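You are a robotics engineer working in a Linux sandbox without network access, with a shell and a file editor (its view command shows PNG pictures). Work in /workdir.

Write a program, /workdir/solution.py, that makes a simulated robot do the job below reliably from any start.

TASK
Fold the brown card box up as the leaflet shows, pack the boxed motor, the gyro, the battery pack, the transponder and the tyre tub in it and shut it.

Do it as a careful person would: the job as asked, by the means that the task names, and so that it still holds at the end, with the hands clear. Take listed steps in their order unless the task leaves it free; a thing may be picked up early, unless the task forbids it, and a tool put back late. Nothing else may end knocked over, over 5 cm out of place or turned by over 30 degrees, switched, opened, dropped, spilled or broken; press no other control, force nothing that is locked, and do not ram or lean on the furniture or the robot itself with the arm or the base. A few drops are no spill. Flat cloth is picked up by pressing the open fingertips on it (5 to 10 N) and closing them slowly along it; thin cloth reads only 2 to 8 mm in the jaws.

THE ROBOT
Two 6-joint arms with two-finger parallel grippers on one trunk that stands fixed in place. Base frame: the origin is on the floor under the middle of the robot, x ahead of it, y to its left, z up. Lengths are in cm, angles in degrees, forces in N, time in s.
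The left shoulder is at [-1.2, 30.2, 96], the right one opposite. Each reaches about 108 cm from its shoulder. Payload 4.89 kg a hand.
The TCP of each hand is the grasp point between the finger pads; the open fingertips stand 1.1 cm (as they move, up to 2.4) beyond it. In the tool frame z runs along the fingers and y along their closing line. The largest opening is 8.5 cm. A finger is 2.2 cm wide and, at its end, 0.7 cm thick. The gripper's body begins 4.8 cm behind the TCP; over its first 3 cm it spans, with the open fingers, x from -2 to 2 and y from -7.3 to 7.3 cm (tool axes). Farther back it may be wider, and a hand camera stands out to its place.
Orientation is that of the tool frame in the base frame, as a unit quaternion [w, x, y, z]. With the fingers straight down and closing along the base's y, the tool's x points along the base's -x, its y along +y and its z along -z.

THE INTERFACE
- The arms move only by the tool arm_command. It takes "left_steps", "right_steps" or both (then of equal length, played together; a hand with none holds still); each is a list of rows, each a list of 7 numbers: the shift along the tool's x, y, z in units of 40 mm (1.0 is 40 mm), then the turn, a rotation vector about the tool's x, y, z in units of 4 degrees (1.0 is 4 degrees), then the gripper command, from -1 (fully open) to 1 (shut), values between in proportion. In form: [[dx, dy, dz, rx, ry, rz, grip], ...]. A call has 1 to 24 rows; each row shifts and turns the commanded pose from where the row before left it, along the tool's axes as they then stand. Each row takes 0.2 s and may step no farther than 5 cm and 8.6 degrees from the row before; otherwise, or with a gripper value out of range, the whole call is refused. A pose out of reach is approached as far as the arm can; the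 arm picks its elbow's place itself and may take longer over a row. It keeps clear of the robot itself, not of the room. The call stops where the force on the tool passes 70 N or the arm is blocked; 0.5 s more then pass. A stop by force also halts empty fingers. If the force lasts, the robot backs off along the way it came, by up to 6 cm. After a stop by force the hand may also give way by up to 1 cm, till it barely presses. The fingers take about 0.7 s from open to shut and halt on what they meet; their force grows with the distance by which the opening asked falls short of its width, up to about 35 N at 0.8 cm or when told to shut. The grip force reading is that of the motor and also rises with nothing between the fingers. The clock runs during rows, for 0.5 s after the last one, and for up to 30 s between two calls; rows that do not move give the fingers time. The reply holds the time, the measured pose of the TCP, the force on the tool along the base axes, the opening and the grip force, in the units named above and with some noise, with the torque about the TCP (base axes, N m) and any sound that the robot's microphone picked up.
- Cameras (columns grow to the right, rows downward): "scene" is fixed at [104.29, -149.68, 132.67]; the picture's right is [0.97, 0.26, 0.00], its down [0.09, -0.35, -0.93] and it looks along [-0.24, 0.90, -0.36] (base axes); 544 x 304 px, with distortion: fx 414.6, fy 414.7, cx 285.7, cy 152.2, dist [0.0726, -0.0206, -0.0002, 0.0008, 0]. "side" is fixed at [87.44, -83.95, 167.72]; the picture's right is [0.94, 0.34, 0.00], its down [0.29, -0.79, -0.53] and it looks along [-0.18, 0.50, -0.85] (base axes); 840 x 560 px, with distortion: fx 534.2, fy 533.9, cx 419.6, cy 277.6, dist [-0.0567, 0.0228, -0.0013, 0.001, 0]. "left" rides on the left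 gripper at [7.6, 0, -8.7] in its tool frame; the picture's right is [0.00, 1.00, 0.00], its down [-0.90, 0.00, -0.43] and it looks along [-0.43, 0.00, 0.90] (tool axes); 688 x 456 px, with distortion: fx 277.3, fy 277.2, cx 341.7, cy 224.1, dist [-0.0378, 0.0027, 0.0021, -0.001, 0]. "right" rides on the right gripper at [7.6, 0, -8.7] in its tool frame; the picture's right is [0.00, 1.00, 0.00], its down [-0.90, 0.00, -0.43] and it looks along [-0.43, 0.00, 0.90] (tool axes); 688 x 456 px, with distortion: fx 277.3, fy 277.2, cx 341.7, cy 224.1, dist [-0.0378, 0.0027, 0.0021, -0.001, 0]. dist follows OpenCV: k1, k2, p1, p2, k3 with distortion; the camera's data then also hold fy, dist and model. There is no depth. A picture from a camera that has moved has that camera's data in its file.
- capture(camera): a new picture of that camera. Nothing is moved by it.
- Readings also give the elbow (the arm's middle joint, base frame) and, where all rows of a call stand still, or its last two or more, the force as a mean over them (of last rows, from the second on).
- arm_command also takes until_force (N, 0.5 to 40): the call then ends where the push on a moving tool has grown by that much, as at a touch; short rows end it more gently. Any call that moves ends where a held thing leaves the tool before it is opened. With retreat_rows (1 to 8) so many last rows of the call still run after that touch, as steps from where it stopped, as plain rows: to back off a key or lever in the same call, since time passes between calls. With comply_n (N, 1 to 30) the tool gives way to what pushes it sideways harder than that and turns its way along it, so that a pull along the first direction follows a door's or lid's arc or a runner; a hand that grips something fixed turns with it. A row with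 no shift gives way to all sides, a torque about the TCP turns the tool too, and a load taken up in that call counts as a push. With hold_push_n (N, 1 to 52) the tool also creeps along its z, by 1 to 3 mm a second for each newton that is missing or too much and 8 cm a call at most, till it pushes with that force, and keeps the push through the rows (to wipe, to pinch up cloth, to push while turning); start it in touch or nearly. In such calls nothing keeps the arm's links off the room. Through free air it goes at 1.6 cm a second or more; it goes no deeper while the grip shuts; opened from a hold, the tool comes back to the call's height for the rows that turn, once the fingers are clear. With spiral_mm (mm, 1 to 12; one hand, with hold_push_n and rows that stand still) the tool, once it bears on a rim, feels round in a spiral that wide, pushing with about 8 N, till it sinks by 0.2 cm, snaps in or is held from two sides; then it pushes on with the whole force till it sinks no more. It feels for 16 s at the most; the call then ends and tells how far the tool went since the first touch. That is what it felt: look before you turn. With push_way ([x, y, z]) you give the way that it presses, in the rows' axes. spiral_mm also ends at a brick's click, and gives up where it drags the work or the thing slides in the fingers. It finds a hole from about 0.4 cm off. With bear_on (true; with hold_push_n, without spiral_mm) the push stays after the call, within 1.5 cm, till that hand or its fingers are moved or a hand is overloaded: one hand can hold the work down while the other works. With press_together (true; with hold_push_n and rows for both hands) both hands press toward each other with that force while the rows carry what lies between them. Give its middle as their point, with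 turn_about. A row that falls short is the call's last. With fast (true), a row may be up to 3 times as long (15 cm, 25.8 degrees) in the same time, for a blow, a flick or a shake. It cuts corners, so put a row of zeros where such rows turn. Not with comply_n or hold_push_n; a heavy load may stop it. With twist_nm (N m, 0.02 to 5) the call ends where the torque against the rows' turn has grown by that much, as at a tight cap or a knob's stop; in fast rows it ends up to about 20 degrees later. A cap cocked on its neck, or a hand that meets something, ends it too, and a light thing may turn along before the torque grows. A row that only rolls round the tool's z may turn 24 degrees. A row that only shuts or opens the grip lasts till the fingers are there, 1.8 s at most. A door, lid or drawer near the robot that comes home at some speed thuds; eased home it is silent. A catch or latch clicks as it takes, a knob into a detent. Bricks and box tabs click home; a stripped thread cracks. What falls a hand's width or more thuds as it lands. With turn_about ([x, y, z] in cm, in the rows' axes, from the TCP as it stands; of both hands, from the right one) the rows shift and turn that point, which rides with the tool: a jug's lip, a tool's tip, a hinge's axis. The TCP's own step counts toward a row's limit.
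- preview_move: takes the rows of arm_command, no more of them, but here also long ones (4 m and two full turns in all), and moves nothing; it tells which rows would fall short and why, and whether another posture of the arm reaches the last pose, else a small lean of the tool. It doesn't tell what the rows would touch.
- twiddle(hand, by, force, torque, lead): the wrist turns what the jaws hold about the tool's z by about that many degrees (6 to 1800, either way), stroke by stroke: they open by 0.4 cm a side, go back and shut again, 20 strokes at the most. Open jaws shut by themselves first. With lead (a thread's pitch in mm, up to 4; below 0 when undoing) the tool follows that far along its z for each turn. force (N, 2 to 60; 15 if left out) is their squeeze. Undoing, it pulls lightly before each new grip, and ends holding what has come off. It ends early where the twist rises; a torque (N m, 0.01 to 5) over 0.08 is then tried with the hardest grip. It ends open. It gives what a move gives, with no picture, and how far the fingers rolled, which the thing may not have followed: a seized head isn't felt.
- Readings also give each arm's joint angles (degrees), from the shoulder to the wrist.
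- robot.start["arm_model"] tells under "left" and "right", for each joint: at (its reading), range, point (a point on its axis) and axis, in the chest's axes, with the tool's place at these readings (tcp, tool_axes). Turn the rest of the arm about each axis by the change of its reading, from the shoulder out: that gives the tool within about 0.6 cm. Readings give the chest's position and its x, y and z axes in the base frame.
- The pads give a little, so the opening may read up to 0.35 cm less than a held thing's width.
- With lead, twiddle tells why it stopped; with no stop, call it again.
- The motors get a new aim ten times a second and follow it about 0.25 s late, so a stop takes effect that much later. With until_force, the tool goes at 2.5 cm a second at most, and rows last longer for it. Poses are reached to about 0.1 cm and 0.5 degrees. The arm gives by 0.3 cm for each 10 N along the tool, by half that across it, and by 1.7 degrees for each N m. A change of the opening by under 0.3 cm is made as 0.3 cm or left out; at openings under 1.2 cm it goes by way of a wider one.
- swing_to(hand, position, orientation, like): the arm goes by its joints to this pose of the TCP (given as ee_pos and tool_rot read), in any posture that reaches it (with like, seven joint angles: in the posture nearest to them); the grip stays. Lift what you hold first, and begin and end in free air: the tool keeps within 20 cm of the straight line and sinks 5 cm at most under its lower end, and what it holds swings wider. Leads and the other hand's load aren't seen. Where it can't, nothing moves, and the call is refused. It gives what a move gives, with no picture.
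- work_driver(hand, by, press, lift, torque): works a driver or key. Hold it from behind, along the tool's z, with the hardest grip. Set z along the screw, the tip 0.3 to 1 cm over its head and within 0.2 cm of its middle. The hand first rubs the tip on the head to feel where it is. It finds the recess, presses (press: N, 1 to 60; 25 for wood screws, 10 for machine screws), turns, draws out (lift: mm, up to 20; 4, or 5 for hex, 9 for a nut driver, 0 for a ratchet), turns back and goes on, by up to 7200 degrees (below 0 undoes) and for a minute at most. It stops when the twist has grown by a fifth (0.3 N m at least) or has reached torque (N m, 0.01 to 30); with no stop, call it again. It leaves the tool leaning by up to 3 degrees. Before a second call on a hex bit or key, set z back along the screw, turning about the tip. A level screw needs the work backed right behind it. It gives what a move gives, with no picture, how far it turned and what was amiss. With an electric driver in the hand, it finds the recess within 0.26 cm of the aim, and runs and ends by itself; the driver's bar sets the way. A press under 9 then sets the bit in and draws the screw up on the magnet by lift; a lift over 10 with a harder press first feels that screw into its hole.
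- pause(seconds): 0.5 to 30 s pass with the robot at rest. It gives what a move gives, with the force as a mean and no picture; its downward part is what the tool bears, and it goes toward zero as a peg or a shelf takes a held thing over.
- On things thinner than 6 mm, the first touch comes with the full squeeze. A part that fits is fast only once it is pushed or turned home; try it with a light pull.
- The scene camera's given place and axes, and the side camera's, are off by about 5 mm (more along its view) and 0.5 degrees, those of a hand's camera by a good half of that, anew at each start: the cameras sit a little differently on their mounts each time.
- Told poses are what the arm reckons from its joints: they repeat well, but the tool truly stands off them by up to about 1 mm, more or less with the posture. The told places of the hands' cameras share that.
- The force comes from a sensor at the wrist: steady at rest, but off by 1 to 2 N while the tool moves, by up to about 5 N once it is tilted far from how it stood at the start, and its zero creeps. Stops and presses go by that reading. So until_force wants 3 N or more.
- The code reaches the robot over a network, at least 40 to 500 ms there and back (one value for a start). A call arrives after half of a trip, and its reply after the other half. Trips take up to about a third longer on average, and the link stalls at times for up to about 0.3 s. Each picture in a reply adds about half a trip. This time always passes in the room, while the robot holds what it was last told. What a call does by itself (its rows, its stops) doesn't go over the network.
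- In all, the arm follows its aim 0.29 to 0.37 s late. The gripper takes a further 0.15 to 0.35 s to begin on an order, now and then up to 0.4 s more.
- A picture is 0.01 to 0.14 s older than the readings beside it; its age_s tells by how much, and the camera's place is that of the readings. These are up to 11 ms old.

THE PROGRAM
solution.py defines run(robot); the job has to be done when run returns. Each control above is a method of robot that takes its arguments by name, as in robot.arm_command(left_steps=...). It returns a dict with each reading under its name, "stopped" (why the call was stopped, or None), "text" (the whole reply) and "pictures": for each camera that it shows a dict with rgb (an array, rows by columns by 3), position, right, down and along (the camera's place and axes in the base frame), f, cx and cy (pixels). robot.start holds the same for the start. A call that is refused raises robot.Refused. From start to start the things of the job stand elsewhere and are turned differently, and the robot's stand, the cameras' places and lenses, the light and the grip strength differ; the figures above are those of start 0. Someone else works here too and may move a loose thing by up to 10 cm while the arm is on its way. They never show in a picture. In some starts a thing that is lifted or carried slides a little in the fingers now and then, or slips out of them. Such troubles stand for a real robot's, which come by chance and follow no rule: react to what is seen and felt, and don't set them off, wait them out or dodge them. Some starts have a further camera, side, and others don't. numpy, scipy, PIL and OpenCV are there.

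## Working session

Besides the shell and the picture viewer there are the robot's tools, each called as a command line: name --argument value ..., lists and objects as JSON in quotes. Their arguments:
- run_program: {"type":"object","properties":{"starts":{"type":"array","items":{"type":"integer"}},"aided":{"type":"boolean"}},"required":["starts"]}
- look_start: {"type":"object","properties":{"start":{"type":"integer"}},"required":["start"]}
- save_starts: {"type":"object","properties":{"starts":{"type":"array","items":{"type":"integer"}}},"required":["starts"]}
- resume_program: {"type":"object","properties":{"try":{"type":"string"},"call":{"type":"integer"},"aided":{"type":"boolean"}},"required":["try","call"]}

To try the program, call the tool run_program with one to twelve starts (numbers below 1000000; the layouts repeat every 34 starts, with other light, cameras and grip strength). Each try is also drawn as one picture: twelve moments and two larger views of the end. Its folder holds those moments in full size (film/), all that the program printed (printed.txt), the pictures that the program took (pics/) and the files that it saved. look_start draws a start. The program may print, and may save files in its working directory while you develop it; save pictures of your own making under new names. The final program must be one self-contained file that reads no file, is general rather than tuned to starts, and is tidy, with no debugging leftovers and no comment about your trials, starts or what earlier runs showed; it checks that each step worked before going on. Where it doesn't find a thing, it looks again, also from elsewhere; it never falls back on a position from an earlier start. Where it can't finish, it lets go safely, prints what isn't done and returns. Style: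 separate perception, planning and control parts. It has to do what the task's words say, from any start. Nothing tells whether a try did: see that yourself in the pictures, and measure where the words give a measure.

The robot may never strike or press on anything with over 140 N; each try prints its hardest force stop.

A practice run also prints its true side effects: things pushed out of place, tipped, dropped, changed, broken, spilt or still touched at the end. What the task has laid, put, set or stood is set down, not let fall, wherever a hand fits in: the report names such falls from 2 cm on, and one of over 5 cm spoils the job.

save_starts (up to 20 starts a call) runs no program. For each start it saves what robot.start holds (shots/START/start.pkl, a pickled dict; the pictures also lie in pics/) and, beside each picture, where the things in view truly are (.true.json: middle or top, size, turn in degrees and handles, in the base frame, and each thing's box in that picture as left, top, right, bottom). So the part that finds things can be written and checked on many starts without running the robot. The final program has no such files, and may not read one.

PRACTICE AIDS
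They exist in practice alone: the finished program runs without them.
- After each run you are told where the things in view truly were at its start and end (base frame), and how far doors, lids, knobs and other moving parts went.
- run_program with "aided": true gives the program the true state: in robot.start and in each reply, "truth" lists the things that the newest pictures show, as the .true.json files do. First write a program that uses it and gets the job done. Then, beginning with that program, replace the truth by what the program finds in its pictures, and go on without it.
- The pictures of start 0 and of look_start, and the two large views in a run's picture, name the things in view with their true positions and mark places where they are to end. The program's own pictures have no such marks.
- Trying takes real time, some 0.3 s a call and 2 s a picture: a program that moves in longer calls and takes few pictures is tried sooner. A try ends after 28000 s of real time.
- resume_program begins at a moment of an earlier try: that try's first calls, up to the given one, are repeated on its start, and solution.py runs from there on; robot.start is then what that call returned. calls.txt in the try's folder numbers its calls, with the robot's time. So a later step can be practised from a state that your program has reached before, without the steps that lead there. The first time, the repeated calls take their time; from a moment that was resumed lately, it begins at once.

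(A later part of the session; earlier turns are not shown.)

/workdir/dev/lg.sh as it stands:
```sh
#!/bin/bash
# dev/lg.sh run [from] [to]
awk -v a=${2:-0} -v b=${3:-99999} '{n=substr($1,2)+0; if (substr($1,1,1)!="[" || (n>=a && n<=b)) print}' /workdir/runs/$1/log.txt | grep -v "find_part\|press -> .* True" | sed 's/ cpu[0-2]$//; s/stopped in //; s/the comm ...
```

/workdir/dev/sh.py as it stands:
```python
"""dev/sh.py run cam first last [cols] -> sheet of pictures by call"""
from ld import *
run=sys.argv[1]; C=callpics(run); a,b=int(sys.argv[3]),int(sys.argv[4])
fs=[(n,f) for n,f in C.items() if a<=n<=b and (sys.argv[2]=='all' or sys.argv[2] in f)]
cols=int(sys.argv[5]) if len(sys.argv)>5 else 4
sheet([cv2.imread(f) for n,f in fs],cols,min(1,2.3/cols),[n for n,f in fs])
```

run_program --starts '[38,62,79,60]' --aided true

```text
start 38: the program ran to its end; ended at 1766 s after 595 calls; force stops 0; side effects: none; picture: runs/091_start38/film.png
truly, at the start (base frame, cm): brown card box middle [75.1, 33.1, 74.1], turned 99.0 degrees; boxed motor middle [94.5, 22.4, 75.2], turned 107.0 degrees; brown card box inside top [74.9, 33.1, 74.3], turned 99.0 degrees; gyro middle [104.6, 30.8, 75.0], turned -155.0 degrees; battery pack middle [108.6, 56.4, 75.2], turned -29.0 degrees; transponder middle [36.6, 42.4, 75.0], turned 0.0 degrees; tyre tub middle [35.2, 32.6, 75.1], turned -156.0 degrees; brown card box left lid wing middle [57.2, 19.2, 74.1], turned to 0.0 degrees (shut 90.0, open 0.0); brown card box right lid wing middle [53.9, 41.2, 74.1], turned to 0.0 degrees (shut 90.0, open 0.0); brown card box lid flap middle [47.0, 28.9, 74.1], turned to 0.0 degrees (shut 90.0, open 0.0); card box leaflet middle [70.0, 57.0, 88.5], turned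 0.0 degrees; brown card box left back ear middle [67.1, 19.6, 74.1], turned to 0.0 degrees (shut 90.0, open 0.0); brown card box lid middle [55.9, 30.3, 74.1], turned to 0.0 degrees (shut 90.0, open 0.0); brown card box right back ear middle [63.5, 43.7, 74.1], turned to 0.0 degrees (shut 90.0, open 0.0); brown card box back wall middle [65.2, 31.7, 74.1], turned to -0.0 degrees (shut 90.0, open 0.0); brown card box left side middle [76.9, 21.1, 74.1], turned to 0.0 degrees (shut 90.0, open 0.0)
truly, at the end (base frame, cm): brown card box middle [62.2, 28.7, 74.1], turned 108.0 degrees; boxed motor middle [63.1, 33.6, 75.5], turned 18.0 degrees; brown card box inside top [62.0, 28.7, 74.3], turned 108.0 degrees; gyro middle [65.0, 28.4, 75.3], turned -161.0 degrees; battery pack middle [59.1, 26.6, 75.5], turned -161.0 degrees; transponder middle [57.4, 31.5, 75.3], turned 18.0 degrees; tyre tub middle [63.5, 23.1, 75.4], turned -160.0 degrees; brown card box lid middle [61.5, 28.5, 78.9], turned to 95.0 degrees (shut 90.0, open 0.0); brown card box wall top middle [68.9, 31.0, 79.3], turned to 89.1 degrees (shut 90.0, open 0.0); brown card box right lid wing middle [58.9, 37.1, 77.0], turned to 95.9 degrees (shut 90.0, open 0.0); brown card box right side middle [59.1, 37.9, 76.7], turned to 89.9 degrees (shut 90.0, open 0.0); brown card box right back ear middle [53.3, 32.9, 76.7], turned to 89.5 degrees (shut 90.0, open 0.0); brown card box back wall middle [55.0, 26.4, 76.7], turned to 87.7 degrees (shut 90.0, open 0.0); brown card box right front ear middle [66.8, 37.3, 76.7], turned to 89.6 degrees (shut 90.0, open 0.0); brown card box inner wall middle [68.6, 30.9, 76.8], turned to 91.0 degrees (shut 90.0, open 0.0); brown card box lid flap middle [68.2, 30.7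, 76.5], turned to 83.7 degrees (shut 90.0, open 0.0)
truly, parts that move: brown card box left lid wing turns from 90 (shut) to 0 (open) degrees: 0 at the start, 0 to 167.6 on the way, 96 at the end; brown card box right lid wing turns from 90 (shut) to 0 (open) degrees: 0 at the start, 0 to 167.4 on the way, 95.9 at the end; brown card box lid flap turns from 90 (shut) to 0 (open) degrees: 0 at the start, 0 to 95.3 on the way, 83.7 at the end; brown card box left back ear turns from 90 (shut) to 0 (open) degrees: 0 at the start, -40.2 to 163.3 on the way, 89.5 at the end; brown card box lid turns from 90 (shut) to 0 (open) degrees: 0 at the start, -0.5 to 95 on the way, 95 at the end; brown card box right back ear turns from 90 (shut) to 0 (open) degrees: 0 at the start, -42.1 to 162.9 on the way, 89.5 at the end; brown card box back wall turns from 90 (shut) to 0 (open) degrees: -0 at the start, -0.2 to 90.6 on the way, 87.7 at the end; brown card box left side turns from 90 (shut) to 0 (open) degrees: 0 at the start, 0 to 147.5 on the way, 89.9 at the end
[323] Mishap: the card has not stayed as it should on trying to fold the right wing up.
[505] Mishap: the part slipped out of the fingers.
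[557] Mishap: a pose was out of reach.
[595] The box is folded, packed and shut.

start 62: the program ran to its end; ended at 343 s after 48 calls; force stops 0; side effects: none; picture: runs/091_start62/film.png
truly, at the start (base frame, cm): brown card box middle [76.0, 32.9, 74.1], turned 85.0 degrees; boxed motor middle [104.8, 23.6, 75.2], turned 146.0 degrees; brown card box inside top [75.8, 32.9, 74.3], turned 85.0 degrees; gyro middle [107.4, 55.2, 75.0], turned -15.0 degrees; battery pack middle [102.9, 31.3, 75.2], turned 45.0 degrees; transponder middle [45.1, 21.5, 75.0], turned 47.0 degrees; tyre tub middle [39.0, 39.7, 75.1], turned 80.0 degrees; brown card box lid flap middle [47.7, 35.2, 74.1], turned to 0.0 degrees (shut 90.0, open 0.0); brown card box right lid wing middle [57.2, 45.6, 74.1], turned to 0.0 degrees (shut 90.0, open 0.0); brown card box lid middle [56.6, 34.5, 74.1], turned to 0.0 degrees (shut 90.0, open 0.0); brown card box left back ear middle [65.1, 21.5, 74.1], turned to 0.0 degrees (shut 90.0, open 0.0); brown card box left lid wing middle [55.4, 23.4, 74.1], turned to 0.0 degrees (shut 90.0, open 0.0); card box leaflet middle [70.0, 57.1, 88.5], turned 0.0 degrees; brown card box left side middle [75.0, 20.7, 74.1], turned to 0.0 degrees (shut 90.0, open 0.0); brown card box right back ear middle [67.1, 45.9, 74.1], turned to 0.0 degrees (shut 90.0, open 0.0); brown card box back wall middle [66.1, 33.7, 74.1], turned to -0.0 degrees (shut 90.0, open 0.0)
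truly, at the end (base frame, cm): brown card box middle [76.0, 32.9, 74.1], turned 85.0 degrees; boxed motor middle [104.8, 23.6, 75.2], turned 146.0 degrees; brown card box inside top [75.8, 32.9, 74.3], turned 85.0 degrees; gyro middle [107.4, 55.2, 75.0], turned -15.0 degrees; battery pack middle [102.9, 31.3, 75.2], turned 45.0 degrees; transponder middle [45.1, 21.5, 75.0], turned 47.0 degrees; tyre tub middle [39.0, 39.7, 75.1], turned 80.0 degrees; brown card box lid flap middle [47.7, 35.2, 74.1], turned to 0.0 degrees (shut 90.0, open 0.0); brown card box left front ear middle [85.0, 20.0, 74.1], turned to -0.0 degrees (shut 90.0, open 0.0); brown card box right lid wing middle [57.2, 45.6, 74.1], turned to 0.0 degrees (shut 90.0, open 0.0); brown card box left side middle [75.0, 20.7, 74.1], turned to 0.0 degrees (shut 90.0, open 0.0); brown card box lid middle [56.6, 34.5, 74.1], turned to 0.0 degrees (shut 90.0, open 0.0); brown card box left back ear middle [65.1, 21.5, 74.1], turned to 0.0 degrees (shut 90.0, open 0.0); brown card box front wall middle [86.0, 32.1, 74.1], turned to -0.0 degrees (shut 90.0, open 0.0); brown card box wall top middle [88.8, 31.9, 74.1], turned to -0.0 degrees (shut 90.0, open 0.0); brown card box left lid wing middle [55.4, 23.4, 74.1], turned to 0.0 degrees (shut 90.0, open 0.0)
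truly, parts that move: brown card box lid flap turns from 90 (shut) to 0 (open) degrees: 0 at the start, 0 to 0 on the way, 0 at the end; brown card box right lid wing turns from 90 (shut) to 0 (open) degrees: 0 at the start, 0 to 0 on the way, 0 at the end; brown card box lid turns from 90 (shut) to 0 (open) degrees: 0 at the start, 0 to 0 on the way, 0 at the end; brown card box left back ear turns from 90 (shut) to 0 (open) degrees: 0 at the start, 0 to 0 on the way, 0 at the end; brown card box left lid wing turns from 90 (shut) to 0 (open) degrees: 0 at the start, 0 to 0 on the way, 0 at the end; brown card box left side turns from 90 (shut) to 0 (open) degrees: 0 at the start, 0 to 0 on the way, 0 at the end; brown card box right back ear turns from 90 (shut) to 0 (open) degrees: 0 at the start, 0 to 0 on the way, 0 at the end; brown card box back wall turns from 90 (shut) to 0 (open) degrees: -0 at the start, -0 to -0 on the way, -0 at the end
[6] Mishap: the transponder cannot be taken out of the way.
[12] Mishap: the transponder cannot be taken out of the way.
[18] Mishap: the transponder cannot be taken out of the way.
[24] Mishap: the transponder cannot be taken out of the way.
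[30] Mishap: the transponder cannot be taken out of the way.
[36] Mishap: the transponder cannot be taken out of the way.
[42] Mishap: the transponder cannot be taken out of the way.
[48] Mishap: the transponder cannot be taken out of the way.
[48] Stopped: no success in 8 tries. Not done: fold the left side up; fold the right side up; turn the left front ear in; turn the right front ear in; turn the left back ear in; turn the right back ear in; crease the top of the front wall; roll the front wall over the ears; fold the left wing up; fold the right wing up; fold the flap up; pack the boxed motor; pack the gyro; pack the battery pack; pack the transponder; pack the tyre tub; raise the lid; shut the box.

start 79: the program ran to its end; ended at 1462 s after 527 calls; force stops 0; side effects: none; picture: runs/091_start79/film.png
truly, at the start (base frame, cm): brown card box middle [72.3, 32.9, 74.1], turned 104.0 degrees; boxed motor middle [102.1, 21.6, 75.2], turned 38.0 degrees; brown card box inside top [72.2, 32.9, 74.3], turned 104.0 degrees; gyro middle [102.4, 51.8, 75.0], turned 118.0 degrees; battery pack middle [100.2, 41.8, 75.2], turned -46.0 degrees; transponder middle [34.1, 39.9, 75.0], turned -54.0 degrees; tyre tub middle [34.9, 23.9, 75.1], turned 136.0 degrees; card box leaflet middle [70.0, 57.0, 88.5], turned 0.0 degrees; brown card box right lid wing middle [50.5, 39.0, 74.1], turned to 0.0 degrees (shut 90.0, open 0.0); brown card box right back ear middle [59.7, 42.4, 74.1], turned to 0.0 degrees (shut 90.0, open 0.0); brown card box left lid wing middle [55.8, 17.4, 74.1], turned to 0.0 degrees (shut 90.0, open 0.0); brown card box left back ear middle [65.6, 18.7, 74.1], turned to 0.0 degrees (shut 90.0, open 0.0); brown card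 box lid middle [53.5, 28.2, 74.1], turned to 0.0 degrees (shut 90.0, open 0.0); brown card box right side middle [69.4, 44.8, 74.1], turned to 0.0 degrees (shut 90.0, open 0.0); brown card box lid flap middle [44.7, 26.1, 74.1], turned to 0.0 degrees (shut 90.0, open 0.0); brown card box back wall middle [62.6, 30.5, 74.1], turned to -0.0 degrees (shut 90.0, open 0.0)
truly, at the end (base frame, cm): brown card box middle [62.2, 28.9, 74.1], turned 109.0 degrees; boxed motor middle [63.2, 33.5, 75.5], turned 20.0 degrees; brown card box inside top [62.0, 28.9, 74.3], turned 109.0 degrees; gyro middle [65.2, 28.7, 75.3], turned -162.0 degrees; battery pack middle [59.2, 27.1, 75.5], turned 19.0 degrees; transponder middle [57.6, 31.6, 75.3], turned 19.0 degrees; tyre tub middle [63.1, 23.6, 75.4], turned 137.0 degrees; brown card box lid middle [61.5, 28.7, 79.1], turned to 93.8 degrees (shut 90.0, open 0.0); brown card box right lid wing middle [58.8, 37.3, 77.1], turned to 95.1 degrees (shut 90.0, open 0.0); brown card box wall top middle [68.9, 31.3, 79.3], turned to 88.8 degrees (shut 90.0, open 0.0); brown card box right side middle [59.0, 38.1, 76.7], turned to 89.8 degrees (shut 90.0, open 0.0); brown card box right back ear middle [53.2, 33.0, 76.7], turned to 89.5 degrees (shut 90.0, open 0.0); brown card box right front ear middle [66.6, 37.7, 76.7], turned to 89.6 degrees (shut 90.0, open 0.0); brown card box back wall middle [55.1, 26.4, 76.7], turned to 87.6 degrees (shut 90.0, open 0.0); brown card box lid flap middle [68.1, 31.1, 76.8], turned to 84.9 degrees (shut 90.0, open 0.0); brown card box inner wall middle [68.6, 31.2, 76.8], turned to 91.4 degrees (shut 90.0, open 0.0)
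truly, parts that move: brown card box right lid wing turns from 90 (shut) to 0 (open) degrees: 0 at the start, 0 to 164.6 on the way, 95.1 at the end; brown card box right back ear turns from 90 (shut) to 0 (open) degrees: 0 at the start, -46.8 to 163.2 on the way, 89.5 at the end; brown card box left lid wing turns from 90 (shut) to 0 (open) degrees: 0 at the start, 0 to 168.2 on the way, 96.3 at the end; brown card box left back ear turns from 90 (shut) to 0 (open) degrees: 0 at the start, -40.4 to 162.6 on the way, 89.5 at the end; brown card box lid turns from 90 (shut) to 0 (open) degrees: 0 at the start, -0.6 to 93.8 on the way, 93.8 at the end; brown card box right side turns from 90 (shut) to 0 (open) degrees: 0 at the start, 0 to 149.4 on the way, 89.8 at the end; brown card box lid flap turns from 90 (shut) to 0 (open) degrees: 0 at the start, 0 to 95.7 on the way, 84.9 at the end; brown card box back wall turns from 90 (shut) to 0 (open) degrees: -0 at the start, -0.2 to 90.6 on the way, 87.6 at the end
[488] Mishap: a pose was out of reach.
[527] The box is folded, packed and shut.

start 60: the program ran to its end; ended at 105 s after 48 calls; force stops 0; side effects: none; picture: runs/091_start60/film.png
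truly, at the start (base frame, cm): brown card box middle [73.4, 38.1, 74.1], turned 99.0 degrees; boxed motor middle [103.8, 25.7, 75.2], turned -127.0 degrees; brown card box inside top [73.2, 38.1, 74.3], turned 99.0 degrees; gyro middle [101.4, 54.7, 75.0], turned 35.0 degrees; battery pack middle [98.6, 62.8, 75.2], turned -40.0 degrees; transponder middle [32.6, 55.5, 75.0], turned 93.0 degrees; tyre tub middle [35.3, 36.9, 75.1], turned 73.0 degrees; brown card box right lid wing middle [52.1, 45.9, 74.1], turned to 0.0 degrees (shut 90.0, open 0.0); brown card box lid flap middle [45.4, 33.5, 74.1], turned to 0.0 degrees (shut 90.0, open 0.0); brown card box lid middle [54.2, 35.0, 74.1], turned to 0.0 degrees (shut 90.0, open 0.0); brown card box right back ear middle [61.7, 48.6, 74.1], turned to 0.0 degrees (shut 90.0, open 0.0); brown card box left lid wing middle [55.7, 24.0, 74.1], turned to 0.0 degrees (shut 90.0, open 0.0); brown card box left back ear middle [65.6, 24.5, 74.1], turned to 0.0 degrees (shut 90.0, open 0.0); brown card box back wall middle [63.6, 36.5, 74.1], turned to -0.0 degrees (shut 90.0, open 0.0); card box leaflet middle [70.0, 62.0, 88.5], turned 0.0 degrees; brown card box left side middle [75.4, 26.1, 74.1], turned to 0.0 degrees (shut 90.0, open 0.0)
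truly, at the end (base frame, cm): brown card box middle [73.4, 38.1, 74.1], turned 99.0 degrees; boxed motor middle [103.8, 25.7, 75.2], turned -127.0 degrees; brown card box inside top [73.2, 38.1, 74.3], turned 99.0 degrees; gyro middle [101.4, 54.7, 75.0], turned 35.0 degrees; battery pack middle [98.6, 62.8, 75.2], turned -40.0 degrees; transponder middle [32.6, 55.5, 75.0], turned 93.0 degrees; tyre tub middle [35.3, 36.9, 75.1], turned 73.0 degrees; brown card box left back ear middle [65.6, 24.5, 74.1], turned to 0.0 degrees (shut 90.0, open 0.0); brown card box left lid wing middle [55.7, 24.0, 74.1], turned to 0.0 degrees (shut 90.0, open 0.0); brown card box left side middle [75.4, 26.1, 74.1], turned to 0.0 degrees (shut 90.0, open 0.0); brown card box back wall middle [63.6, 36.5, 74.1], turned to -0.0 degrees (shut 90.0, open 0.0); brown card box lid middle [54.2, 35.0, 74.1], turned to 0.0 degrees (shut 90.0, open 0.0); brown card box right lid wing middle [52.1, 45.9, 74.1], turned to 0.0 degrees (shut 90.0, open 0.0); brown card box lid flap middle [45.4, 33.5, 74.1], turned to 0.0 degrees (shut 90.0, open 0.0); brown card box left front ear middle [85.2, 27.7, 74.1], turned to -0.0 degrees (shut 90.0, open 0.0); brown card box right back ear middle [61.7, 48.6, 74.1], turned to 0.0 degrees (shut 90.0, open 0.0)
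truly, parts that move: brown card box right lid wing turns from 90 (shut) to 0 (open) degrees: 0 at the start, 0 to 0 on the way, 0 at the end; brown card box lid flap turns from 90 (shut) to 0 (open) degrees: 0 at the start, 0 to 0 on the way, 0 at the end; brown card box lid turns from 90 (shut) to 0 (open) degrees: 0 at the start, 0 to 0 on the way, 0 at the end; brown card box right back ear turns from 90 (shut) to 0 (open) degrees: 0 at the start, 0 to 0 on the way, 0 at the end; brown card box left lid wing turns from 90 (shut) to 0 (open) degrees: 0 at the start, 0 to 0 on the way, 0 at the end; brown card box left back ear turns from 90 (shut) to 0 (open) degrees: 0 at the start, 0 to 0 on the way, 0 at the end; brown card box back wall turns from 90 (shut) to 0 (open) degrees: -0 at the start, -0 to -0 on the way, -0 at the end; brown card box left side turns from 90 (shut) to 0 (open) degrees: 0 at the start, 0 to 0 on the way, 0 at the end
[6] Mishap: cannot find the transponder and the tyre tub.
[12] Mishap: cannot find the transponder and the tyre tub.
[18] Mishap: cannot find the transponder and the tyre tub.
[24] Mishap: cannot find the transponder and the tyre tub.
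[30] Mishap: cannot find the transponder and the tyre tub.
[36] Mishap: cannot find the transponder and the tyre tub.
[42] Mishap: cannot find the transponder and the tyre tub.
[48] Mishap: cannot find the transponder and the tyre tub.
[48] Stopped: no success in 8 tries. Not done: fold the left side up; fold the right side up; turn the left front ear in; turn the right front ear in; turn the left back ear in; turn the right back ear in; crease the top of the front wall; roll the front wall over the ears; fold the left wing up; fold the right wing up; fold the flap up; pack the boxed motor; pack the gyro; pack the battery pack; pack the transponder; pack the tyre tub; raise the lid; shut the box.
```

```bash
cd /workdir; cut -c1-250 runs/091_start60/log.txt | head -24; echo; W=330 dev/lg.sh 091_start62 | head -8; python dev/sh.py 091_start60 all 0 12 3
```

```text
[2 5s] calibrate -> n3 True boxerr [ 0.06 -0.07] -0.4{'left': (array([0.13, 0.2 , 0.04]), array([-0.02,  0.1 , -0.07])), 'right': (array([-0.21, -0.07,  0.01]), array([ 0.11,  0.24, -0.04]))} cpu0
[2 5s] find_part -> right boxed motor err [ 0.02 -0.08] -0 cpu0
[2 5s] find_part -> right gyro err [0.19 0.07] 2 cpu0
[2 5s] find_part -> right battery pack err [ 0.08 -0.09] 9 cpu0
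[2 5s] find_part -> right transponder none cpu0
[2 5s] find_part -> right tyre tub none cpu0
[2 5s] find_part -> right transponder none cpu0
[2 5s] find_part -> right tyre tub none cpu0
[2 5s] find_part -> right transponder none cpu0
[2 5s] find_part -> right tyre tub none cpu0
[4 11s] find_part -> right transponder none cpu0
[4 11s] find_part -> right tyre tub none cpu0
[4 11s] find_part -> right transponder none cpu0
[4 11s] find_part -> right tyre tub none cpu0
[6 15s] find_part -> right transponder none cpu0
[6 15s] find_part -> right tyre tub none cpu0
[6 15s] survey TROUBLE cannot find the transponder and the tyre tub
[6 15s] PRINT Mishap: cannot find the transponder and the tyre tub.
[8 19s] find_part -> right boxed motor err [ 0.06 -0.1 ] -0 cpu0
[8 19s] find_part -> right gyro err [0.2  0.01] 3 cpu0
[8 19s] find_part -> right battery pack err [ 0.18 -0.12] 9 cpu0
[8 19s] find_part -> right transponder none cpu0
[8 19s] find_part -> right tyre tub none cpu0
[8 19s] find_part -> right transponder none cpu0

[6 18s] calibrate -> n4 True boxerr [-0.27 -0.05] -0.4{left: (([-0.1 , -0.11, -0.26]), ([-0.04, -0.14,  0.  ])), right: (([0.08, 0.19, 0.4 ]), ([ 0.11, -0.14, -0.23]))}
[6 18s] survey -> boxerr [-0.27 -0.05] -0.4 at (55.7,17.9,86) boxed motor err [-0.1  -0.39] 0; gyro err [0.14 0.04] -5; battery pack err [-0.58 -0.29] 4; transponder err [-0.03 -0.14] -2; tyre tub err [ 0.18 -0.35] -12 cpu4
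[6 18s] plan_place -> 13 steps (38.0,15.0,116) cpu21
[6 18s] settle_in TROUBLE the transponder cannot be taken out of the way
[6 18s] PRINT Mishap: the transponder cannot be taken out of the way.
[12 66s] survey -> boxerr [-0.26 -0.06] -0.4 at (55.7,17.9,86) boxed motor err [-0.1  -0.39] 0; gyro err [0.14 0.04] -5; battery pack err [-0.58 -0.29] 4; transponder err [-0.03 -0.14] -2; tyre tub err [ 0.18 -0.35] -12 cpu4
[12 66s] plan_place -> 13 steps (38.0,13.5,116) cpu20
[12 66s] settle_in TROUBLE the transponder cannot be taken out of the way
```

View /workdir/tmp/m.png

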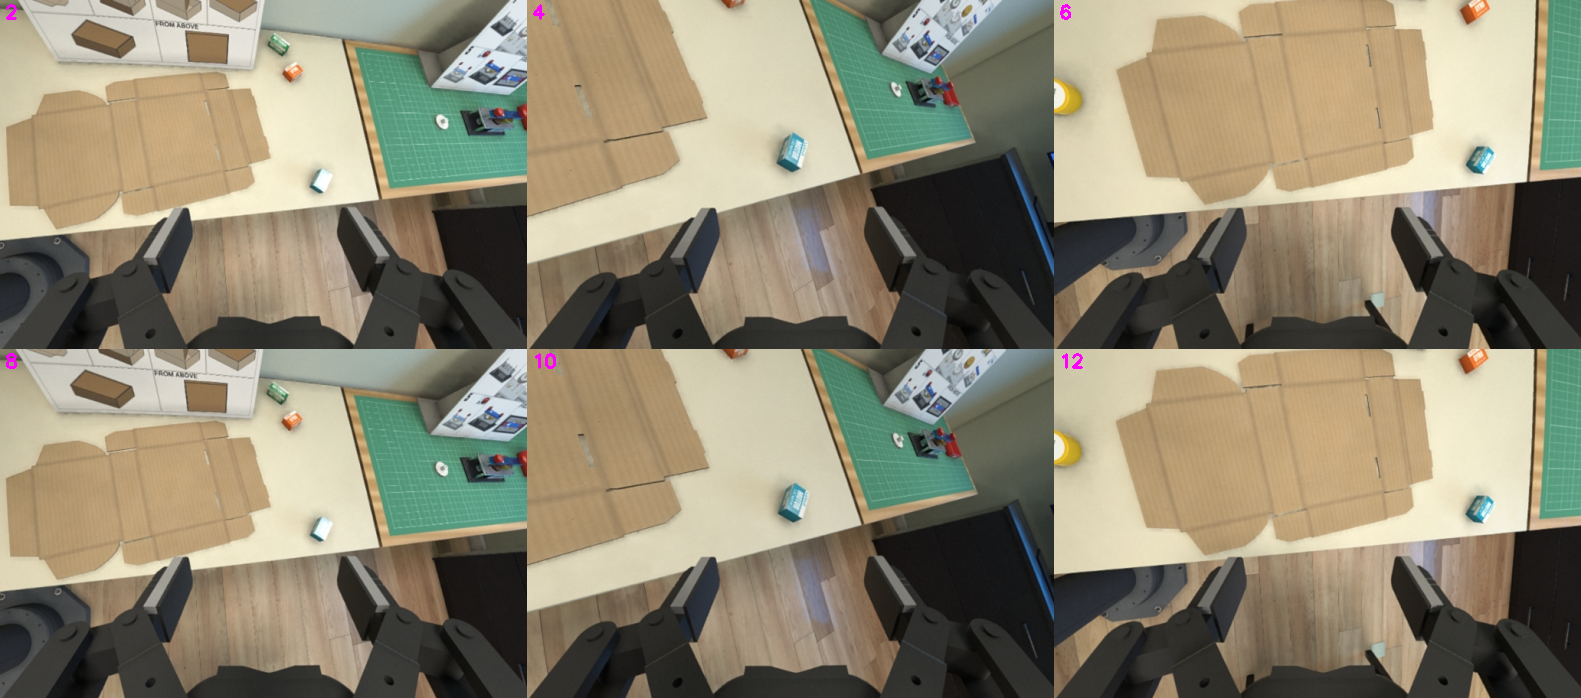

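```bash
cd /workdir; cat src/d_perception.py
```

```text
# ======================================================================================
# Perception
# ======================================================================================

PALE_WARMTH, CARD_WARMTH = 0.18, 0.41
CARD_COLOUR = 0.44 + 0.26j


class Picture:
    """A camera's picture.

    mount is what the camera stands off the place that the robot tells, and usual_warmth how the table
    has looked to it, if that is known.
    """

    def __init__(self, camera, shot, mount=np.eye(4), usual_warmth=None):
        self.camera, self.rgb, self.usual_warmth = camera, np.asarray(shot["rgb"], np.float32), usual_warmth
        axes = Rotation.from_matrix(np.column_stack([shot["right"], shot["down"], shot["along"]])).as_matrix()
        self.told = pose(shot["position"], axes)
        self.place = self.told @ mount
        self.lens = np.array([[shot["f"], 0, shot["cx"]], [0, shot.get("fy", shot["f"]), shot["cy"]], [0, 0, 1]])
        self.distortion = np.array(shot.get("dist", np.zeros(5)), float)
        self.tone = np.log(cv2.GaussianBlur(self.rgb, (0, 0), 0.8) + 6)
        red, green, blue = np.moveaxis(self.tone, -1, 0)
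        self.warmth = 2 * red - green - blue
        self.lit, self.burnt = self.tone.max(-1) > np.log(75), self.tone.max(-1) > np.log(250)

    @property
    def eye(self):
        return self.place[:3, 3]

    def project(self, points, place=None):
        """The pixels of points in the base frame; NaN for those far outside the view."""
        place = self.place if place is None else place
        x, y, depth = np.moveaxis((points - place[:3, 3]) @ place[:3, :3], -1, 0)
        depth = np.where((depth > 1) & (x * x + y * y < 5 * depth * depth), depth, np.nan)
        x, y = x / depth, y / depth
        k1, k2, p1, p2, k3 = self.distortion
        square = x * x + y * y
        scale = 1 + square * (k1 + square * (k2 + square * k3)) + 2 * (p1 * y + p2 * x)
        return np.stack([x * scale + p2 * square, y * scale + p1 * square], -1) * self.lens.diagonal()[:2] + self.lens[:2, 2]

    def on_level(self, pixels, height):
        """Where the rays through pixels meet the level plane at this height."""
        flat = cv2.undistortPoints(np.float64(pixels).reshape(-1, 1, 2), self.lens, self.distortion)[:, 0]
        rays = np.column_stack([flat, np.ones(len(flat))]) @ self.place[:3, :3].T
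        return self.eye + rays * ((height - self.eye[2]) / np.minimum(rays[:, 2:], -1e-3))

    def over_table(self, room, height=0.0):
        """Which pixels look at the table top, and not at the leaflet."""
        rows, columns = self.lit.shape
        grid = np.stack(np.meshgrid(np.arange(2, columns, 4), np.arange(2, rows, 4)), -1)
        points = self.on_level(grid, room.top + height)
        sheet = hidden(self.eye, points, room.fixtures()[1:])
        mask = ((room.inside(points) > 0.5) & ~sheet).reshape(grid.shape[:2])
        return cv2.resize(np.uint8(mask), (columns, rows), interpolation=cv2.INTER_NEAREST) > 0

    def table_warmth(self, region):
        """The table's warmth, from the two humps that it and the card make among the region's pixels."""
        bins = np.arange(-0.6, 1.4, 0.01)
        counts = np.histogram(self.warmth[region & self.lit], bins)[0] + 1e-3
        humps = np.sqrt(np.convolve(counts, cv2.getGaussianKernel(31, 4)[:, 0], "same"))
        pairs = humps + np.roll(humps, -round(CARD_WARMTH * 100))
        expected, spread = (PALE_WARMTH, 0.7) if self.usual_warmth is None else (self.usual_warmth, 0.25)
        return bins[np.argmax(pairs * np.exp(-((bins[:-1] - expected) / spread) ** 2))]

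    def colour(self, room):
        """Each pixel's colour against the table's, as a complex number: its angle is the hue, its size the vividness."""
        region = self.over_table(room)
        plain = region & self.lit & (np.abs(self.warmth - self.table_warmth(region)) < 0.08)
        colour = self.warmth + 1j * 3 ** 0.5 * (self.tone[..., 1] - self.tone[..., 2])
        return colour - colour[plain].mean() if plain.sum() > 200 else colour * 0

    def cool(self, room):
        """Which pixels are too cool in colour to be card."""
        return self.lit & (self.warmth < self.table_warmth(self.over_table(room)) + 0.05)

    def cardness(self, room):
        """1 where the card lies before the table, -1 on the bare table (less in deep shade), 0 where it cannot be told."""
        region = self.over_table(room) & self.lit
        share = (self.warmth - self.table_warmth(region)) / CARD_WARMTH
        green, plain = self.tone[..., 1], region & (np.abs(share) < 0.2)
        shaded = green < (np.percentile(green[plain], 70) if plain.any() else 0) + np.log(0.62)
        return np.float32(np.clip(4 * share - 2, np.where(shaded, -0.7, -1), 1) * (region & (share > -1) & (share < 2.6)))


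def usual_warmths(pictures, room):
    """How warm the table looks to each camera, from pictures that show both it and the card."""
    return {camera: np.median([picture.table_warmth(picture.over_table(room)) for picture in pictures if picture.camera == camera])
            for camera in {picture.camera for picture in pictures}}


def sample(image, pixels):
    """The image's values at pixels; NaN outside it."""
    flat = np.float32(np.nan_to_num(pixels, nan=-9)).reshape(-1, 2)
    padded = np.resize(flat, (len(flat) // 1000 + 1, 1000, 2))
    values = cv2.remap(np.float32(image), padded, None, cv2.INTER_LINEAR, borderValue=(np.nan,) * 4)
    return values.reshape(-1, *image.shape[2:])[:len(flat)].reshape(*pixels.shape[:-1], *image.shape[2:])


def hidden(eye, points, blocks, short=0.0):
    """Which points lie behind one of the blocks, by more than short, when seen from eye."""
    result = np.zeros(len(points), bool)
    ends = 1 - short / np.linalg.norm(points - eye, axis=1)
    for place, half in blocks:
        start, rays = (eye - place[:3, 3]) @ place[:3, :3], (points - eye) @ place[:3, :3] + 1e-12
        first, second = (-half - start) / rays, (half - start) / rays
        enters, leaves = np.minimum(first, second).max(1), np.maximum(first, second).min(1)
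        result |= (enters < leaves) & (enters > 0) & (enters < ends)
    return result


def across(picture, points, directions):
    """The pixels of points on edges, and the picture's directions across these edges."""
    pixels = picture.project(points)
    along = picture.project(points + 0.1 * directions) - pixels
    return pixels, along[..., ::-1] * (1, -1) / (np.linalg.norm(along, axis=-1, keepdims=True) + 1e-9)


def contrast(picture, points, directions):
    """How plainly an edge runs through each point, from 0 to 1; NaN where the point is not in sight."""
    pixels, normals = across(picture, points, directions)
    tones = sample(picture.tone, pixels[..., None, :] + np.arange(-2.5, 3)[:, None] * normals[..., None, :])
    steps = np.abs(tones[..., 2:, :] - tones[..., :-2, :]).max((-1, -2))
    return np.where(tones.max((-1, -2)) > np.log(60), np.tanh(steps / 0.25), np.nan)


def nearest_drop(image, pixels, normals, reach):
    """Along each normal, where the image falls off most steeply, and by how much."""
    offsets = np.arange(-reach - 2, reach + 2.1, 0.5)
    values = sample(image, pixels[:, None] + offsets[:, None] * normals[:, None])
    drops = np.nan_to_num(values[:, :-6] - values[:, 6:])
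    weights = np.maximum(drops - 0.6 * drops.max(1, keepdims=True), 0)
    weights *= np.abs(np.arange(drops.shape[1]) - drops.argmax(1)[:, None]) <= 4
    found = weights @ offsets[3:-3] / (weights.sum(1) + 1e-9)
    return pixels + found[:, None] * normals, drops.max(1)


def best_place(place, points, scores, spans, steps):
    """Of the places on a grid of shifts and turns about place, that where the points score best."""
    along, aside, angles = (np.linspace(-span, span, 1 + 2 * round(span / step)) for span, step in zip(spans, steps))
    shifts = np.array(list(itertools.product(along, aside, [0])))
    best = (-np.inf, None)
    for angle in angles:
        found = scores(carry(place, shifts.reshape(-1, *[1] * (points.ndim - 1), 3) + points @ turn(Z, angle).T))
        if found.max() > best[0]:
            best = (found.max(), (*shifts[found.argmax(), :2], angle))
    return moved_on_table(place, best[1])


# ---- the table and the leaflet ---------------------------------------------------------

def paleness(picture):
    return picture.tone[..., 1] - 0.8 * picture.warmth


def find_table(pictures):
    """The table's frame, from the pale rectangle of its size that stands out best in a view from above."""
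    span = np.arange(-160.0, 161.0)
    points = np.stack([*np.meshgrid(span, span), np.full((len(span),) * 2, TABLE_HEIGHT)], -1)
    rims = np.zeros(points.shape[:2])
    for picture in pictures:
        pixels = picture.project(points)
        seen = np.where(sample(picture.lit, pixels) > 0.9, sample(paleness(picture), pixels), np.nan)
        slopes = np.nan_to_num(np.gradient(seen))
        slopes /= np.linalg.norm(slopes, axis=0) + 0.1
        rims -= np.gradient(slopes[0], axis=0) + np.gradient(slopes[1], axis=1)
    best = (-np.inf, None)
    for angle in np.arange(-180.0, 180.0):
        turned = cv2.warpAffine(rims, cv2.getRotationMatrix2D((160, 160), angle, 1), rims.shape)
        scores = cv2.boxFilter(turned, -1, (int(Room.LENGTH), int(Room.DEPTH)), anchor=(0, 0))[160:210, 80:220]
        row, column = np.unravel_index(scores.argmax(), scores.shape)
        if scores.max() > best[0]:
            best = (scores.max(), pose(TABLE_HEIGHT * Z, turn(Z, angle)) @ pose((column - 80.5, row - 0.5, 0)))
    return refine_table(pictures, best[1])


def refine_table(pictures, table):
    """Fits the table's front edge and ends as the cameras above the table top show them."""
    corners = [(0, 0, 0), (Room.LENGTH, 0, 0), (Room.LENGTH, Room.DEPTH, 0), (0, Room.DEPTH, 0)]
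    rim, directions = border(corners, 1.0)
    outward = np.cross(directions, Z)
    for reach in (14, 6, 3):
        marks = []
        for picture in pictures:
            behind = ((carry(np.linalg.inv(table), picture.eye) - rim) * outward).sum(1) < 0
            used = behind & (outward[:, 1] < 0.5) & (outward[:, 0] < 0.5)
            pixels, normals = across(picture, carry(table, rim[used]), directions[used] @ table[:3, :3].T)
            found, drops = nearest_drop(paleness(picture), pixels, -normals, reach)
            fine = (drops > 0.2) & (sample(picture.lit, found - 3 * normals) > 0.5)
            marks.append((picture, rim[used][fine], found[fine], normals[fine]))

        def misfit(change):
            return np.concatenate([change / 20, *(
                np.nan_to_num(((picture.project(carry(moved_on_table(table, change), points)) - found) * normals).sum(1))
                for picture, points, found, normals in marks)])

        table = moved_on_table(table, least_squares(misfit, np.zeros(3), loss="cauchy", f_scale=reach / 3).x)
    return table


def find_leaflet(pictures, table):
    """The foot of the leaflet: a sheet, whiter than the table, that leans toward the wall."""
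    width, height = Room.LEAFLET_SIZE
    rim, directions = border([(-width / 2, 0, 0), (width / 2, 0, 0), (width / 2, 0, height), (-width / 2, 0, height)], 1.5)
    margin = np.cross(directions, -Y)
    sheet = np.stack([rim - 0.6 * margin, rim + 0.9 * margin])[:, rim[:, 2] < 12] @ turn(X, -Room.LEAFLET_LEAN).T
    foot = table @ pose((Room.LENGTH / 2, 0.68 * Room.DEPTH, 0))
    paper = [np.where(picture.lit, np.clip(-picture.colour(Room(table, foot)).imag / 0.15, 0, 1), np.nan)
             for picture in pictures]

    def scores(points):
        pairs = [sample(image, picture.project(points)) for picture, image in zip(pictures, paper)]
        return sum(np.nan_to_num(pair[:, 0] - pair[:, 1]).sum(1) for pair in pairs)

    for spans, steps in (((26, 8, 12), (1.3, 1.0, 3.0)), ((1.5, 1.5, 3), (0.5, 0.3, 1.0))):
        foot = best_place(foot, sheet, scores, spans, steps)
    return foot


def find_room(pictures):
    table = find_table(pictures)
    return Room(table, find_leaflet(pictures, table))


# ---- the box ---------------------------------------------------------------------------

def card_scores(pictures, images):
    """Scores rows of points by how many of them are seen on card rather than on the bare table."""
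    def scores(points):
        return sum(np.nan_to_num(sample(image, picture.project(points))).sum(-1) for picture, image in zip(pictures, images))
    return scores


def outline_marks(picture, cardness, box, reach):
    """Points of the box that stand out against the table, their pixels, the ways out there, and their slack."""
    motions, covered, rims, slack = box.motions(), np.zeros(cardness.shape, np.uint8), [], []
    for name, panel in PANELS.items():
        points, directions = panel.rim
        faces = carry(motions[name], np.stack([points - CREASE_HEIGHT * Z, points + CREASE_HEIGHT * Z]))
        pixels, normals = across(picture, faces, directions @ motions[name][:3, :3].T)
        rims.append((faces, pixels, normals[0]))
        slack += list(1 + (faces[0, :, 2] - box.place[2, 3]) * (0.1 if box.is_locked and name not in hanging_on("back") else 0.7))
        known = pixels[np.isfinite(pixels).all(-1)]
        if len(known):
            cv2.fillConvexPoly(covered, cv2.convexHull(np.int32(16 * known)), 1, shift=4)
    faces, pixels, normals = (np.concatenate(column, -2) for column in zip(*rims))
    normals *= np.sign(sample(covered, pixels.mean(0) - 5 * normals) - sample(covered, pixels.mean(0) + 5 * normals))[:, None]
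    outer = np.int64(((pixels[1] - pixels[0]) * normals).sum(1) > 0), np.arange(len(normals))
    points, pixels = faces[outer], pixels[outer]
    found, _ = nearest_drop(picture.warmth, pixels, normals, reach)
    fine = ((sample(covered, pixels + 2 * normals) < 0.5) & (sample(cardness, found + 3.5 * normals) < -0.5)
            & (sample(cardness, found - 4 * normals) > 0.5))
    return carry(np.linalg.inv(box.place), points[fine]), found[fine], normals[fine], np.array(slack)[fine]


def fit_box(pictures, images, box, doubt=1.0, mounts=None):
    """Moves the box, whose place has this doubt, till its outline lies on the pictures'.

    Returns it and how many points bear it out. With mounts, a dict by camera, the cameras' own errors are
    fitted too, and written into it.
    """
    cameras = sorted({picture.camera for picture in pictures}) if mounts is not None else []
    spread = np.array([doubt, doubt, 2 * doubt, 0.7] + [0.3] * 6 * len(cameras))
    change, start = np.zeros(len(spread)), box.place

    def mounts_after(change):
        return {camera: pose(error[:3], Rotation.from_rotvec(error[3:], degrees=True).as_matrix())
                for camera, error in zip(cameras, change[4:].reshape(-1, 6))}

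    def misses(change):
        place, errors = moved_on_table(start, change), mounts_after(change)
        for picture, (points, found, normals, slack) in zip(pictures, marks):
            pixels = picture.project(carry(place, points), picture.told @ errors[picture.camera] if cameras else None)
            yield np.nan_to_num(((pixels - found) * normals).sum(1) + change[3]) / slack

    def misfit(change, scale):
        return np.concatenate([change / spread, *(
            np.sign(miss) * scale * np.sqrt(np.log1p((miss / scale) ** 2) / (3 + len(miss) / 15)) for miss in misses(change))])

    for reach in (24, 12, 5, 3):
        marks = [outline_marks(picture, image, box, reach) for picture, image in zip(pictures, images)]
        change = least_squares(misfit, change, args=(reach / 3,)).x
        box = box.at(moved_on_table(start, change))
        if cameras:
            mounts.update(mounts_after(change))
            for picture in pictures:
                picture.place = picture.told @ mounts[picture.camera]
    return box, sum(int((np.abs(miss) < 1.5).sum()) for miss in misses(change))


def agreement(pictures, images, box, clutter=()):
    """How many points of the box show card, and how many points of the table give the lie to the box's place."""
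    dots = box.dots()
    under = dots[dots[:, 2] < box.place[2, 3] + 1.0]
    around = carry(box.place, list(itertools.product(np.arange(-22.0, 23, 2), np.arange(-26.0, 39, 2), [0])))
    card, things = ([(place, half + max(1.2, 0.4 * (place - box.place)[2, 3])) for place, half in blocks]
                    for blocks in (box.blocks(), [*box.load_blocks(), *clutter]))
    right = wrong = 0
    for picture, image in zip(pictures, images):
        covered = sample(image, picture.project(under[~hidden(picture.eye, under, things)]))
        beside = sample(image, picture.project(around[~hidden(picture.eye, around, card + things)]))
        right += (sample(image, picture.project(dots)) > 0.5).sum()
        wrong += (covered < -0.8).sum() + (beside > 0.8).sum()
    return right, wrong


def box_is_seen(pictures, images, box):
    right, wrong = agreement(pictures, images, box)
    return right > max(12, 8 * wrong)


def track_box(pictures, room, box):
    """The box as the pictures show it near its last place, or None if it is not there."""
    images = [picture.cardness(room) for picture in pictures]
    box, support = fit_box(pictures, images, box, 0.5)
    return box if support > 30 and box_is_seen(pictures, images, box) else None


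def has_moved(picture, room, box, clutter):
    """Whether the picture gives the lie to the box's place; clutter holds the blocks of the things about it."""
    images = [picture.cardness(room)]
    fitted, support = fit_box([picture], images, box)
    right, wrong = agreement([picture], images, fitted if support > 30 else box, clutter)
    return wrong > 4 + 0.025 * right or (support > 30 and gap(fitted.place, box.place)[0] > 1.3)


def calibrate(pictures, room, box, mounts):
    """Fits the box and the hand cameras' errors together; returns the box and whether the pictures bear it out."""
    images, fitted = [picture.cardness(room) for picture in pictures], {}
    box, support = fit_box(pictures, images, box, mounts=fitted)
    seen = support > 100 and box_is_seen(pictures, images, box)
    if seen:
        mounts.update(fitted)
    return box, seen


def find_box(pictures, room, last=None):
    """The box, in a wide circle round where it last was, or else as a flat blank anywhere on the table; or None."""
    images, box = [picture.cardness(room) for picture in pictures], last or Box(np.eye(4))
    scores, dots = card_scores(pictures, images), box.at(np.eye(4)).dots()
    middle = (dots.min(0) + dots.max(0)) / 2 * (1, 1, 0)
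    start = last.place @ pose(middle) if last else room.table @ pose((Room.LENGTH / 2, 0.38 * Room.DEPTH, 0))
    place = best_place(start, dots[::2] - middle, scores, (21, 21, 70) if last else (42, 18, 180), (3, 3, 10))
    nears = [best_place(moved_on_table(place, (0, 0, angle)), dots - middle, scores, (4, 4, 10), (0.8, 0.8, 2)) @ pose(-middle)
             for angle in ((0,) if last else (0, 180))]
    fits = [fit_box(pictures, images, box.at(near)) for near in nears + ([last.place] if last else [])]
    fits = [(support, box) for box, support in fits if support > 40 and box_is_seen(pictures, images, box)]
    return max(fits, key=lambda fit: fit[0])[1] if fits else None


def fold_state(pictures, room, box, name, outcomes):
    """That one of the outcomes for which the pictures best bear out the panel and all that hangs on it.

    Its edges should show, it should not lie where the table is seen, and it should not hide packed parts that are seen.
    """
    moving, images = hanging_on(name), [picture.cardness(room) for picture in pictures]
    tops = np.reshape([carry(box.place @ place, 0.7 * part.waist + 0.6 * part.size[2] * Z)[::2][:8]
                       for part, place in box.load.items()], (-1, 3))
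    shown = [tops[(sample(picture.cool(room), picture.project(tops)) > 0.5)] for picture in pictures]

    def score(folds):
        folded, total = box.folded(folds), 0.0
        motions, blocks = folded.motions(), folded.blocks()
        edges = np.concatenate([carry(motions[each], PANELS[each].free_rim[0]) for each in moving])
        along = np.concatenate([PANELS[each].free_rim[1] @ motions[each][:3, :3].T for each in moving])
        dots = np.concatenate([carry(motions[each], PANELS[each].dots) for each in moving])
        for picture, image, points in zip(pictures, images, shown):
            plain = np.where(hidden(picture.eye, edges, blocks, 0.8), np.nan, contrast(picture, edges, along))
            total += np.nansum(plain - 0.45) / len(edges) - (sample(image, picture.project(dots)) < -0.8).mean()
            total -= hidden(picture.eye, points, blocks).sum() / 25
        return total

    return max(outcomes, key=score)


# ---- the parts -------------------------------------------------------------------------

def has_hue(colour, part, leeway=0.0):
    hue = np.angle(colour, deg=True) % 360
    return (hue > part.hues[0] - leeway) & (hue < part.hues[1] + leeway)


def part_colour(picture, colour, part):
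    """How far each pixel's colour goes toward the part's, and whether it has its hue; burnt-out hues are less sure."""
    return (colour * np.exp(-1j * np.radians(np.mean(part.hues)))).real, has_hue(colour, part, 15 * picture.burnt)


def colour_blobs(picture, room, part):
    """The pixels of each patch of the part's colour that stands by itself over the table."""
    def disc(radius):
        return cv2.getStructuringElement(cv2.MORPH_ELLIPSE, (3 + 2 * int(radius * pixels_per_cm),) * 2)

    colour, bright = picture.colour(room), picture.tone.max(-1) > np.log(45)
    likeness, region = part_colour(picture, colour, part)
    region &= picture.over_table(room, part.size[2] / 2) & bright
    telling = bright & ~picture.burnt & (np.abs(colour) > 0.6 * part.vividness)
    pixels_per_cm = picture.lens[0, 0] / (picture.eye[2] - room.top - part.size[2])
    for share, joint in ((1.0, 0.3), (0.6, 0.3), (0.6, 0.6), (0.35, 0.5)):
        mask = region & (likeness > share * part.vividness)
        _, labels, stats, _ = cv2.connectedComponentsWithStats(cv2.dilate(np.uint8(mask), disc(joint)))
        areas = stats[:, cv2.CC_STAT_AREA] / pixels_per_cm ** 2
        for label in np.flatnonzero((areas > 2) & (areas < 90)):
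            patch = labels == label
            own, around = patch & mask, (cv2.dilate(np.uint8(patch), disc(1.1 - joint)) > 0) & ~patch
            plain = picture.lit & (likeness < 0.45 * np.median(likeness[own]))
            is_other = (patch & telling).sum() > 0.1 * own.sum() and not has_hue(colour[patch & telling].mean(), part)
            if plain[around].mean() > 0.75 and not is_other:
                yield np.argwhere(own)[:, ::-1]


def find_loose(picture, room, part):
    """The place of the part's foot on the table and by how much it may be off, or None."""
    ways = np.array([heading(angle)[:2] for angle in range(0, 360, 15)])
    best = (None, np.inf)
    for blob in colour_blobs(picture, room, part):
        extent = (blob @ ways.T).max(0)
        middle = picture.on_level(blob.mean(0), room.top + part.size[2] / 2)[0]
        scale = np.dot(middle - picture.eye, picture.place[:3, 2]) / picture.lens[0, 0]
        start = pose((*middle[:2], room.top))

        def misfit(change):
            pixels = picture.project(carry(moved_on_table(start, change), part.corners))
            return np.nan_to_num((pixels @ ways.T).max(0) - extent, nan=99) * scale

        for angle in (0, 45, 90, 135):
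            fit = least_squares(misfit, (0, 0, angle), x_scale=(1, 1, 20), max_nfev=20)
            doubt = np.sqrt(np.mean(fit.fun ** 2)) + scale
            if doubt < min(best[1], 0.5 + 1.5 * scale):
                best = (moved_on_table(start, fit.x), doubt)
    return best if np.isfinite(best[1]) else None


def find_packed(picture, room, box, part):
    """The place of the part's foot on the box's floor, by its colour and its white label, and its doubt; or None."""
    colour = picture.colour(room)
    floor = sample(np.dstack([colour.real, colour.imag, picture.tone[..., ::2]]),
                   picture.project(carry(box.place, PANELS["floor"].dots)))
    is_card = (floor[:, 2] > np.log(70)) & (np.abs(floor[:, :2] @ (1, 1j) - CARD_COLOUR) < 0.45)
    if is_card.mean() < 0.3:
        return None
    warmth, greenness, red, blue = np.median(floor[is_card], 0)
    colour += CARD_COLOUR - complex(warmth, greenness)
    likeness, right_hue = part_colour(picture, colour, part)
    light = np.clip(picture.tone.max(-1) - red, -1, 0.2)
    own = (right_hue & (likeness > 0.7 * part.vividness)) * np.clip(4 * np.abs(colour - CARD_COLOUR) - 1.0, 0, 1)
    white = (np.abs(colour) < 1.0) * np.clip(4 * (picture.tone[..., 2] - blue) - 1.4, 0, 1)
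    image = np.dstack([own, white, np.maximum(own, white), light])
    top, ring = np.concatenate([part.outline(-0.2), part.outline(-0.8)]) + part.size[2] * Z, part.outline(0.2)
    points = np.concatenate([top, ring, ring + part.size[2] * Z])

    def scores(points):
        values = np.nan_to_num(sample(image, picture.project(points)))
        own, white, filled, light = values[:, :len(top)].mean(1).T
        spilled = values[:, len(top):, 2].reshape(len(points), 2, -1).min(1).mean(1)
        return 2 * np.minimum(own, 0.15) + 2 * np.minimum(white, 0.1) + filled + 0.5 * light - 0.6 * spilled

    place, spin = shifted(box.place, CARD * Z), 0 if part.is_round else 1
    for spans, steps in (((8, 6, 90 * spin), (0.4, 0.4, 10)), ((0.6, 0.6, 8 * spin), (0.1, 0.1, 2))):
        place = best_place(place, points, scores, spans, steps)
    score = scores(carry(place, points)[None])[0]
    return (place, 1.6 - score + gap(place, picture.place)[0] / picture.lens[0, 0]) if score > 1.38 else None


def find_part(pictures, room, box, part, may_be_packed):
    """The part's place, on the table or perhaps in the box, from the picture that shows it best; or None."""
    sightings = [may_be_packed and find_packed(picture, room, box, part) or find_loose(picture, room, part)
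                 for picture in pictures]
    for place, _ in sorted(filter(None, sightings), key=lambda sighting: sighting[1]):
        if may_be_packed or block_clearance((place[None, None, :3, 3], 0.0), box.blocks())[0] > 0.8:
            return place
    return None
```

save_starts --starts '[60,62]'

```text
shots/60: start.pkl, pics/000_scene.true.json, pics/000_right.true.json, pics/000_left.true.json, pics/000_side.true.json
shots/62: start.pkl, pics/000_scene.true.json, pics/000_right.true.json, pics/000_left.true.json, pics/000_side.true.json
```

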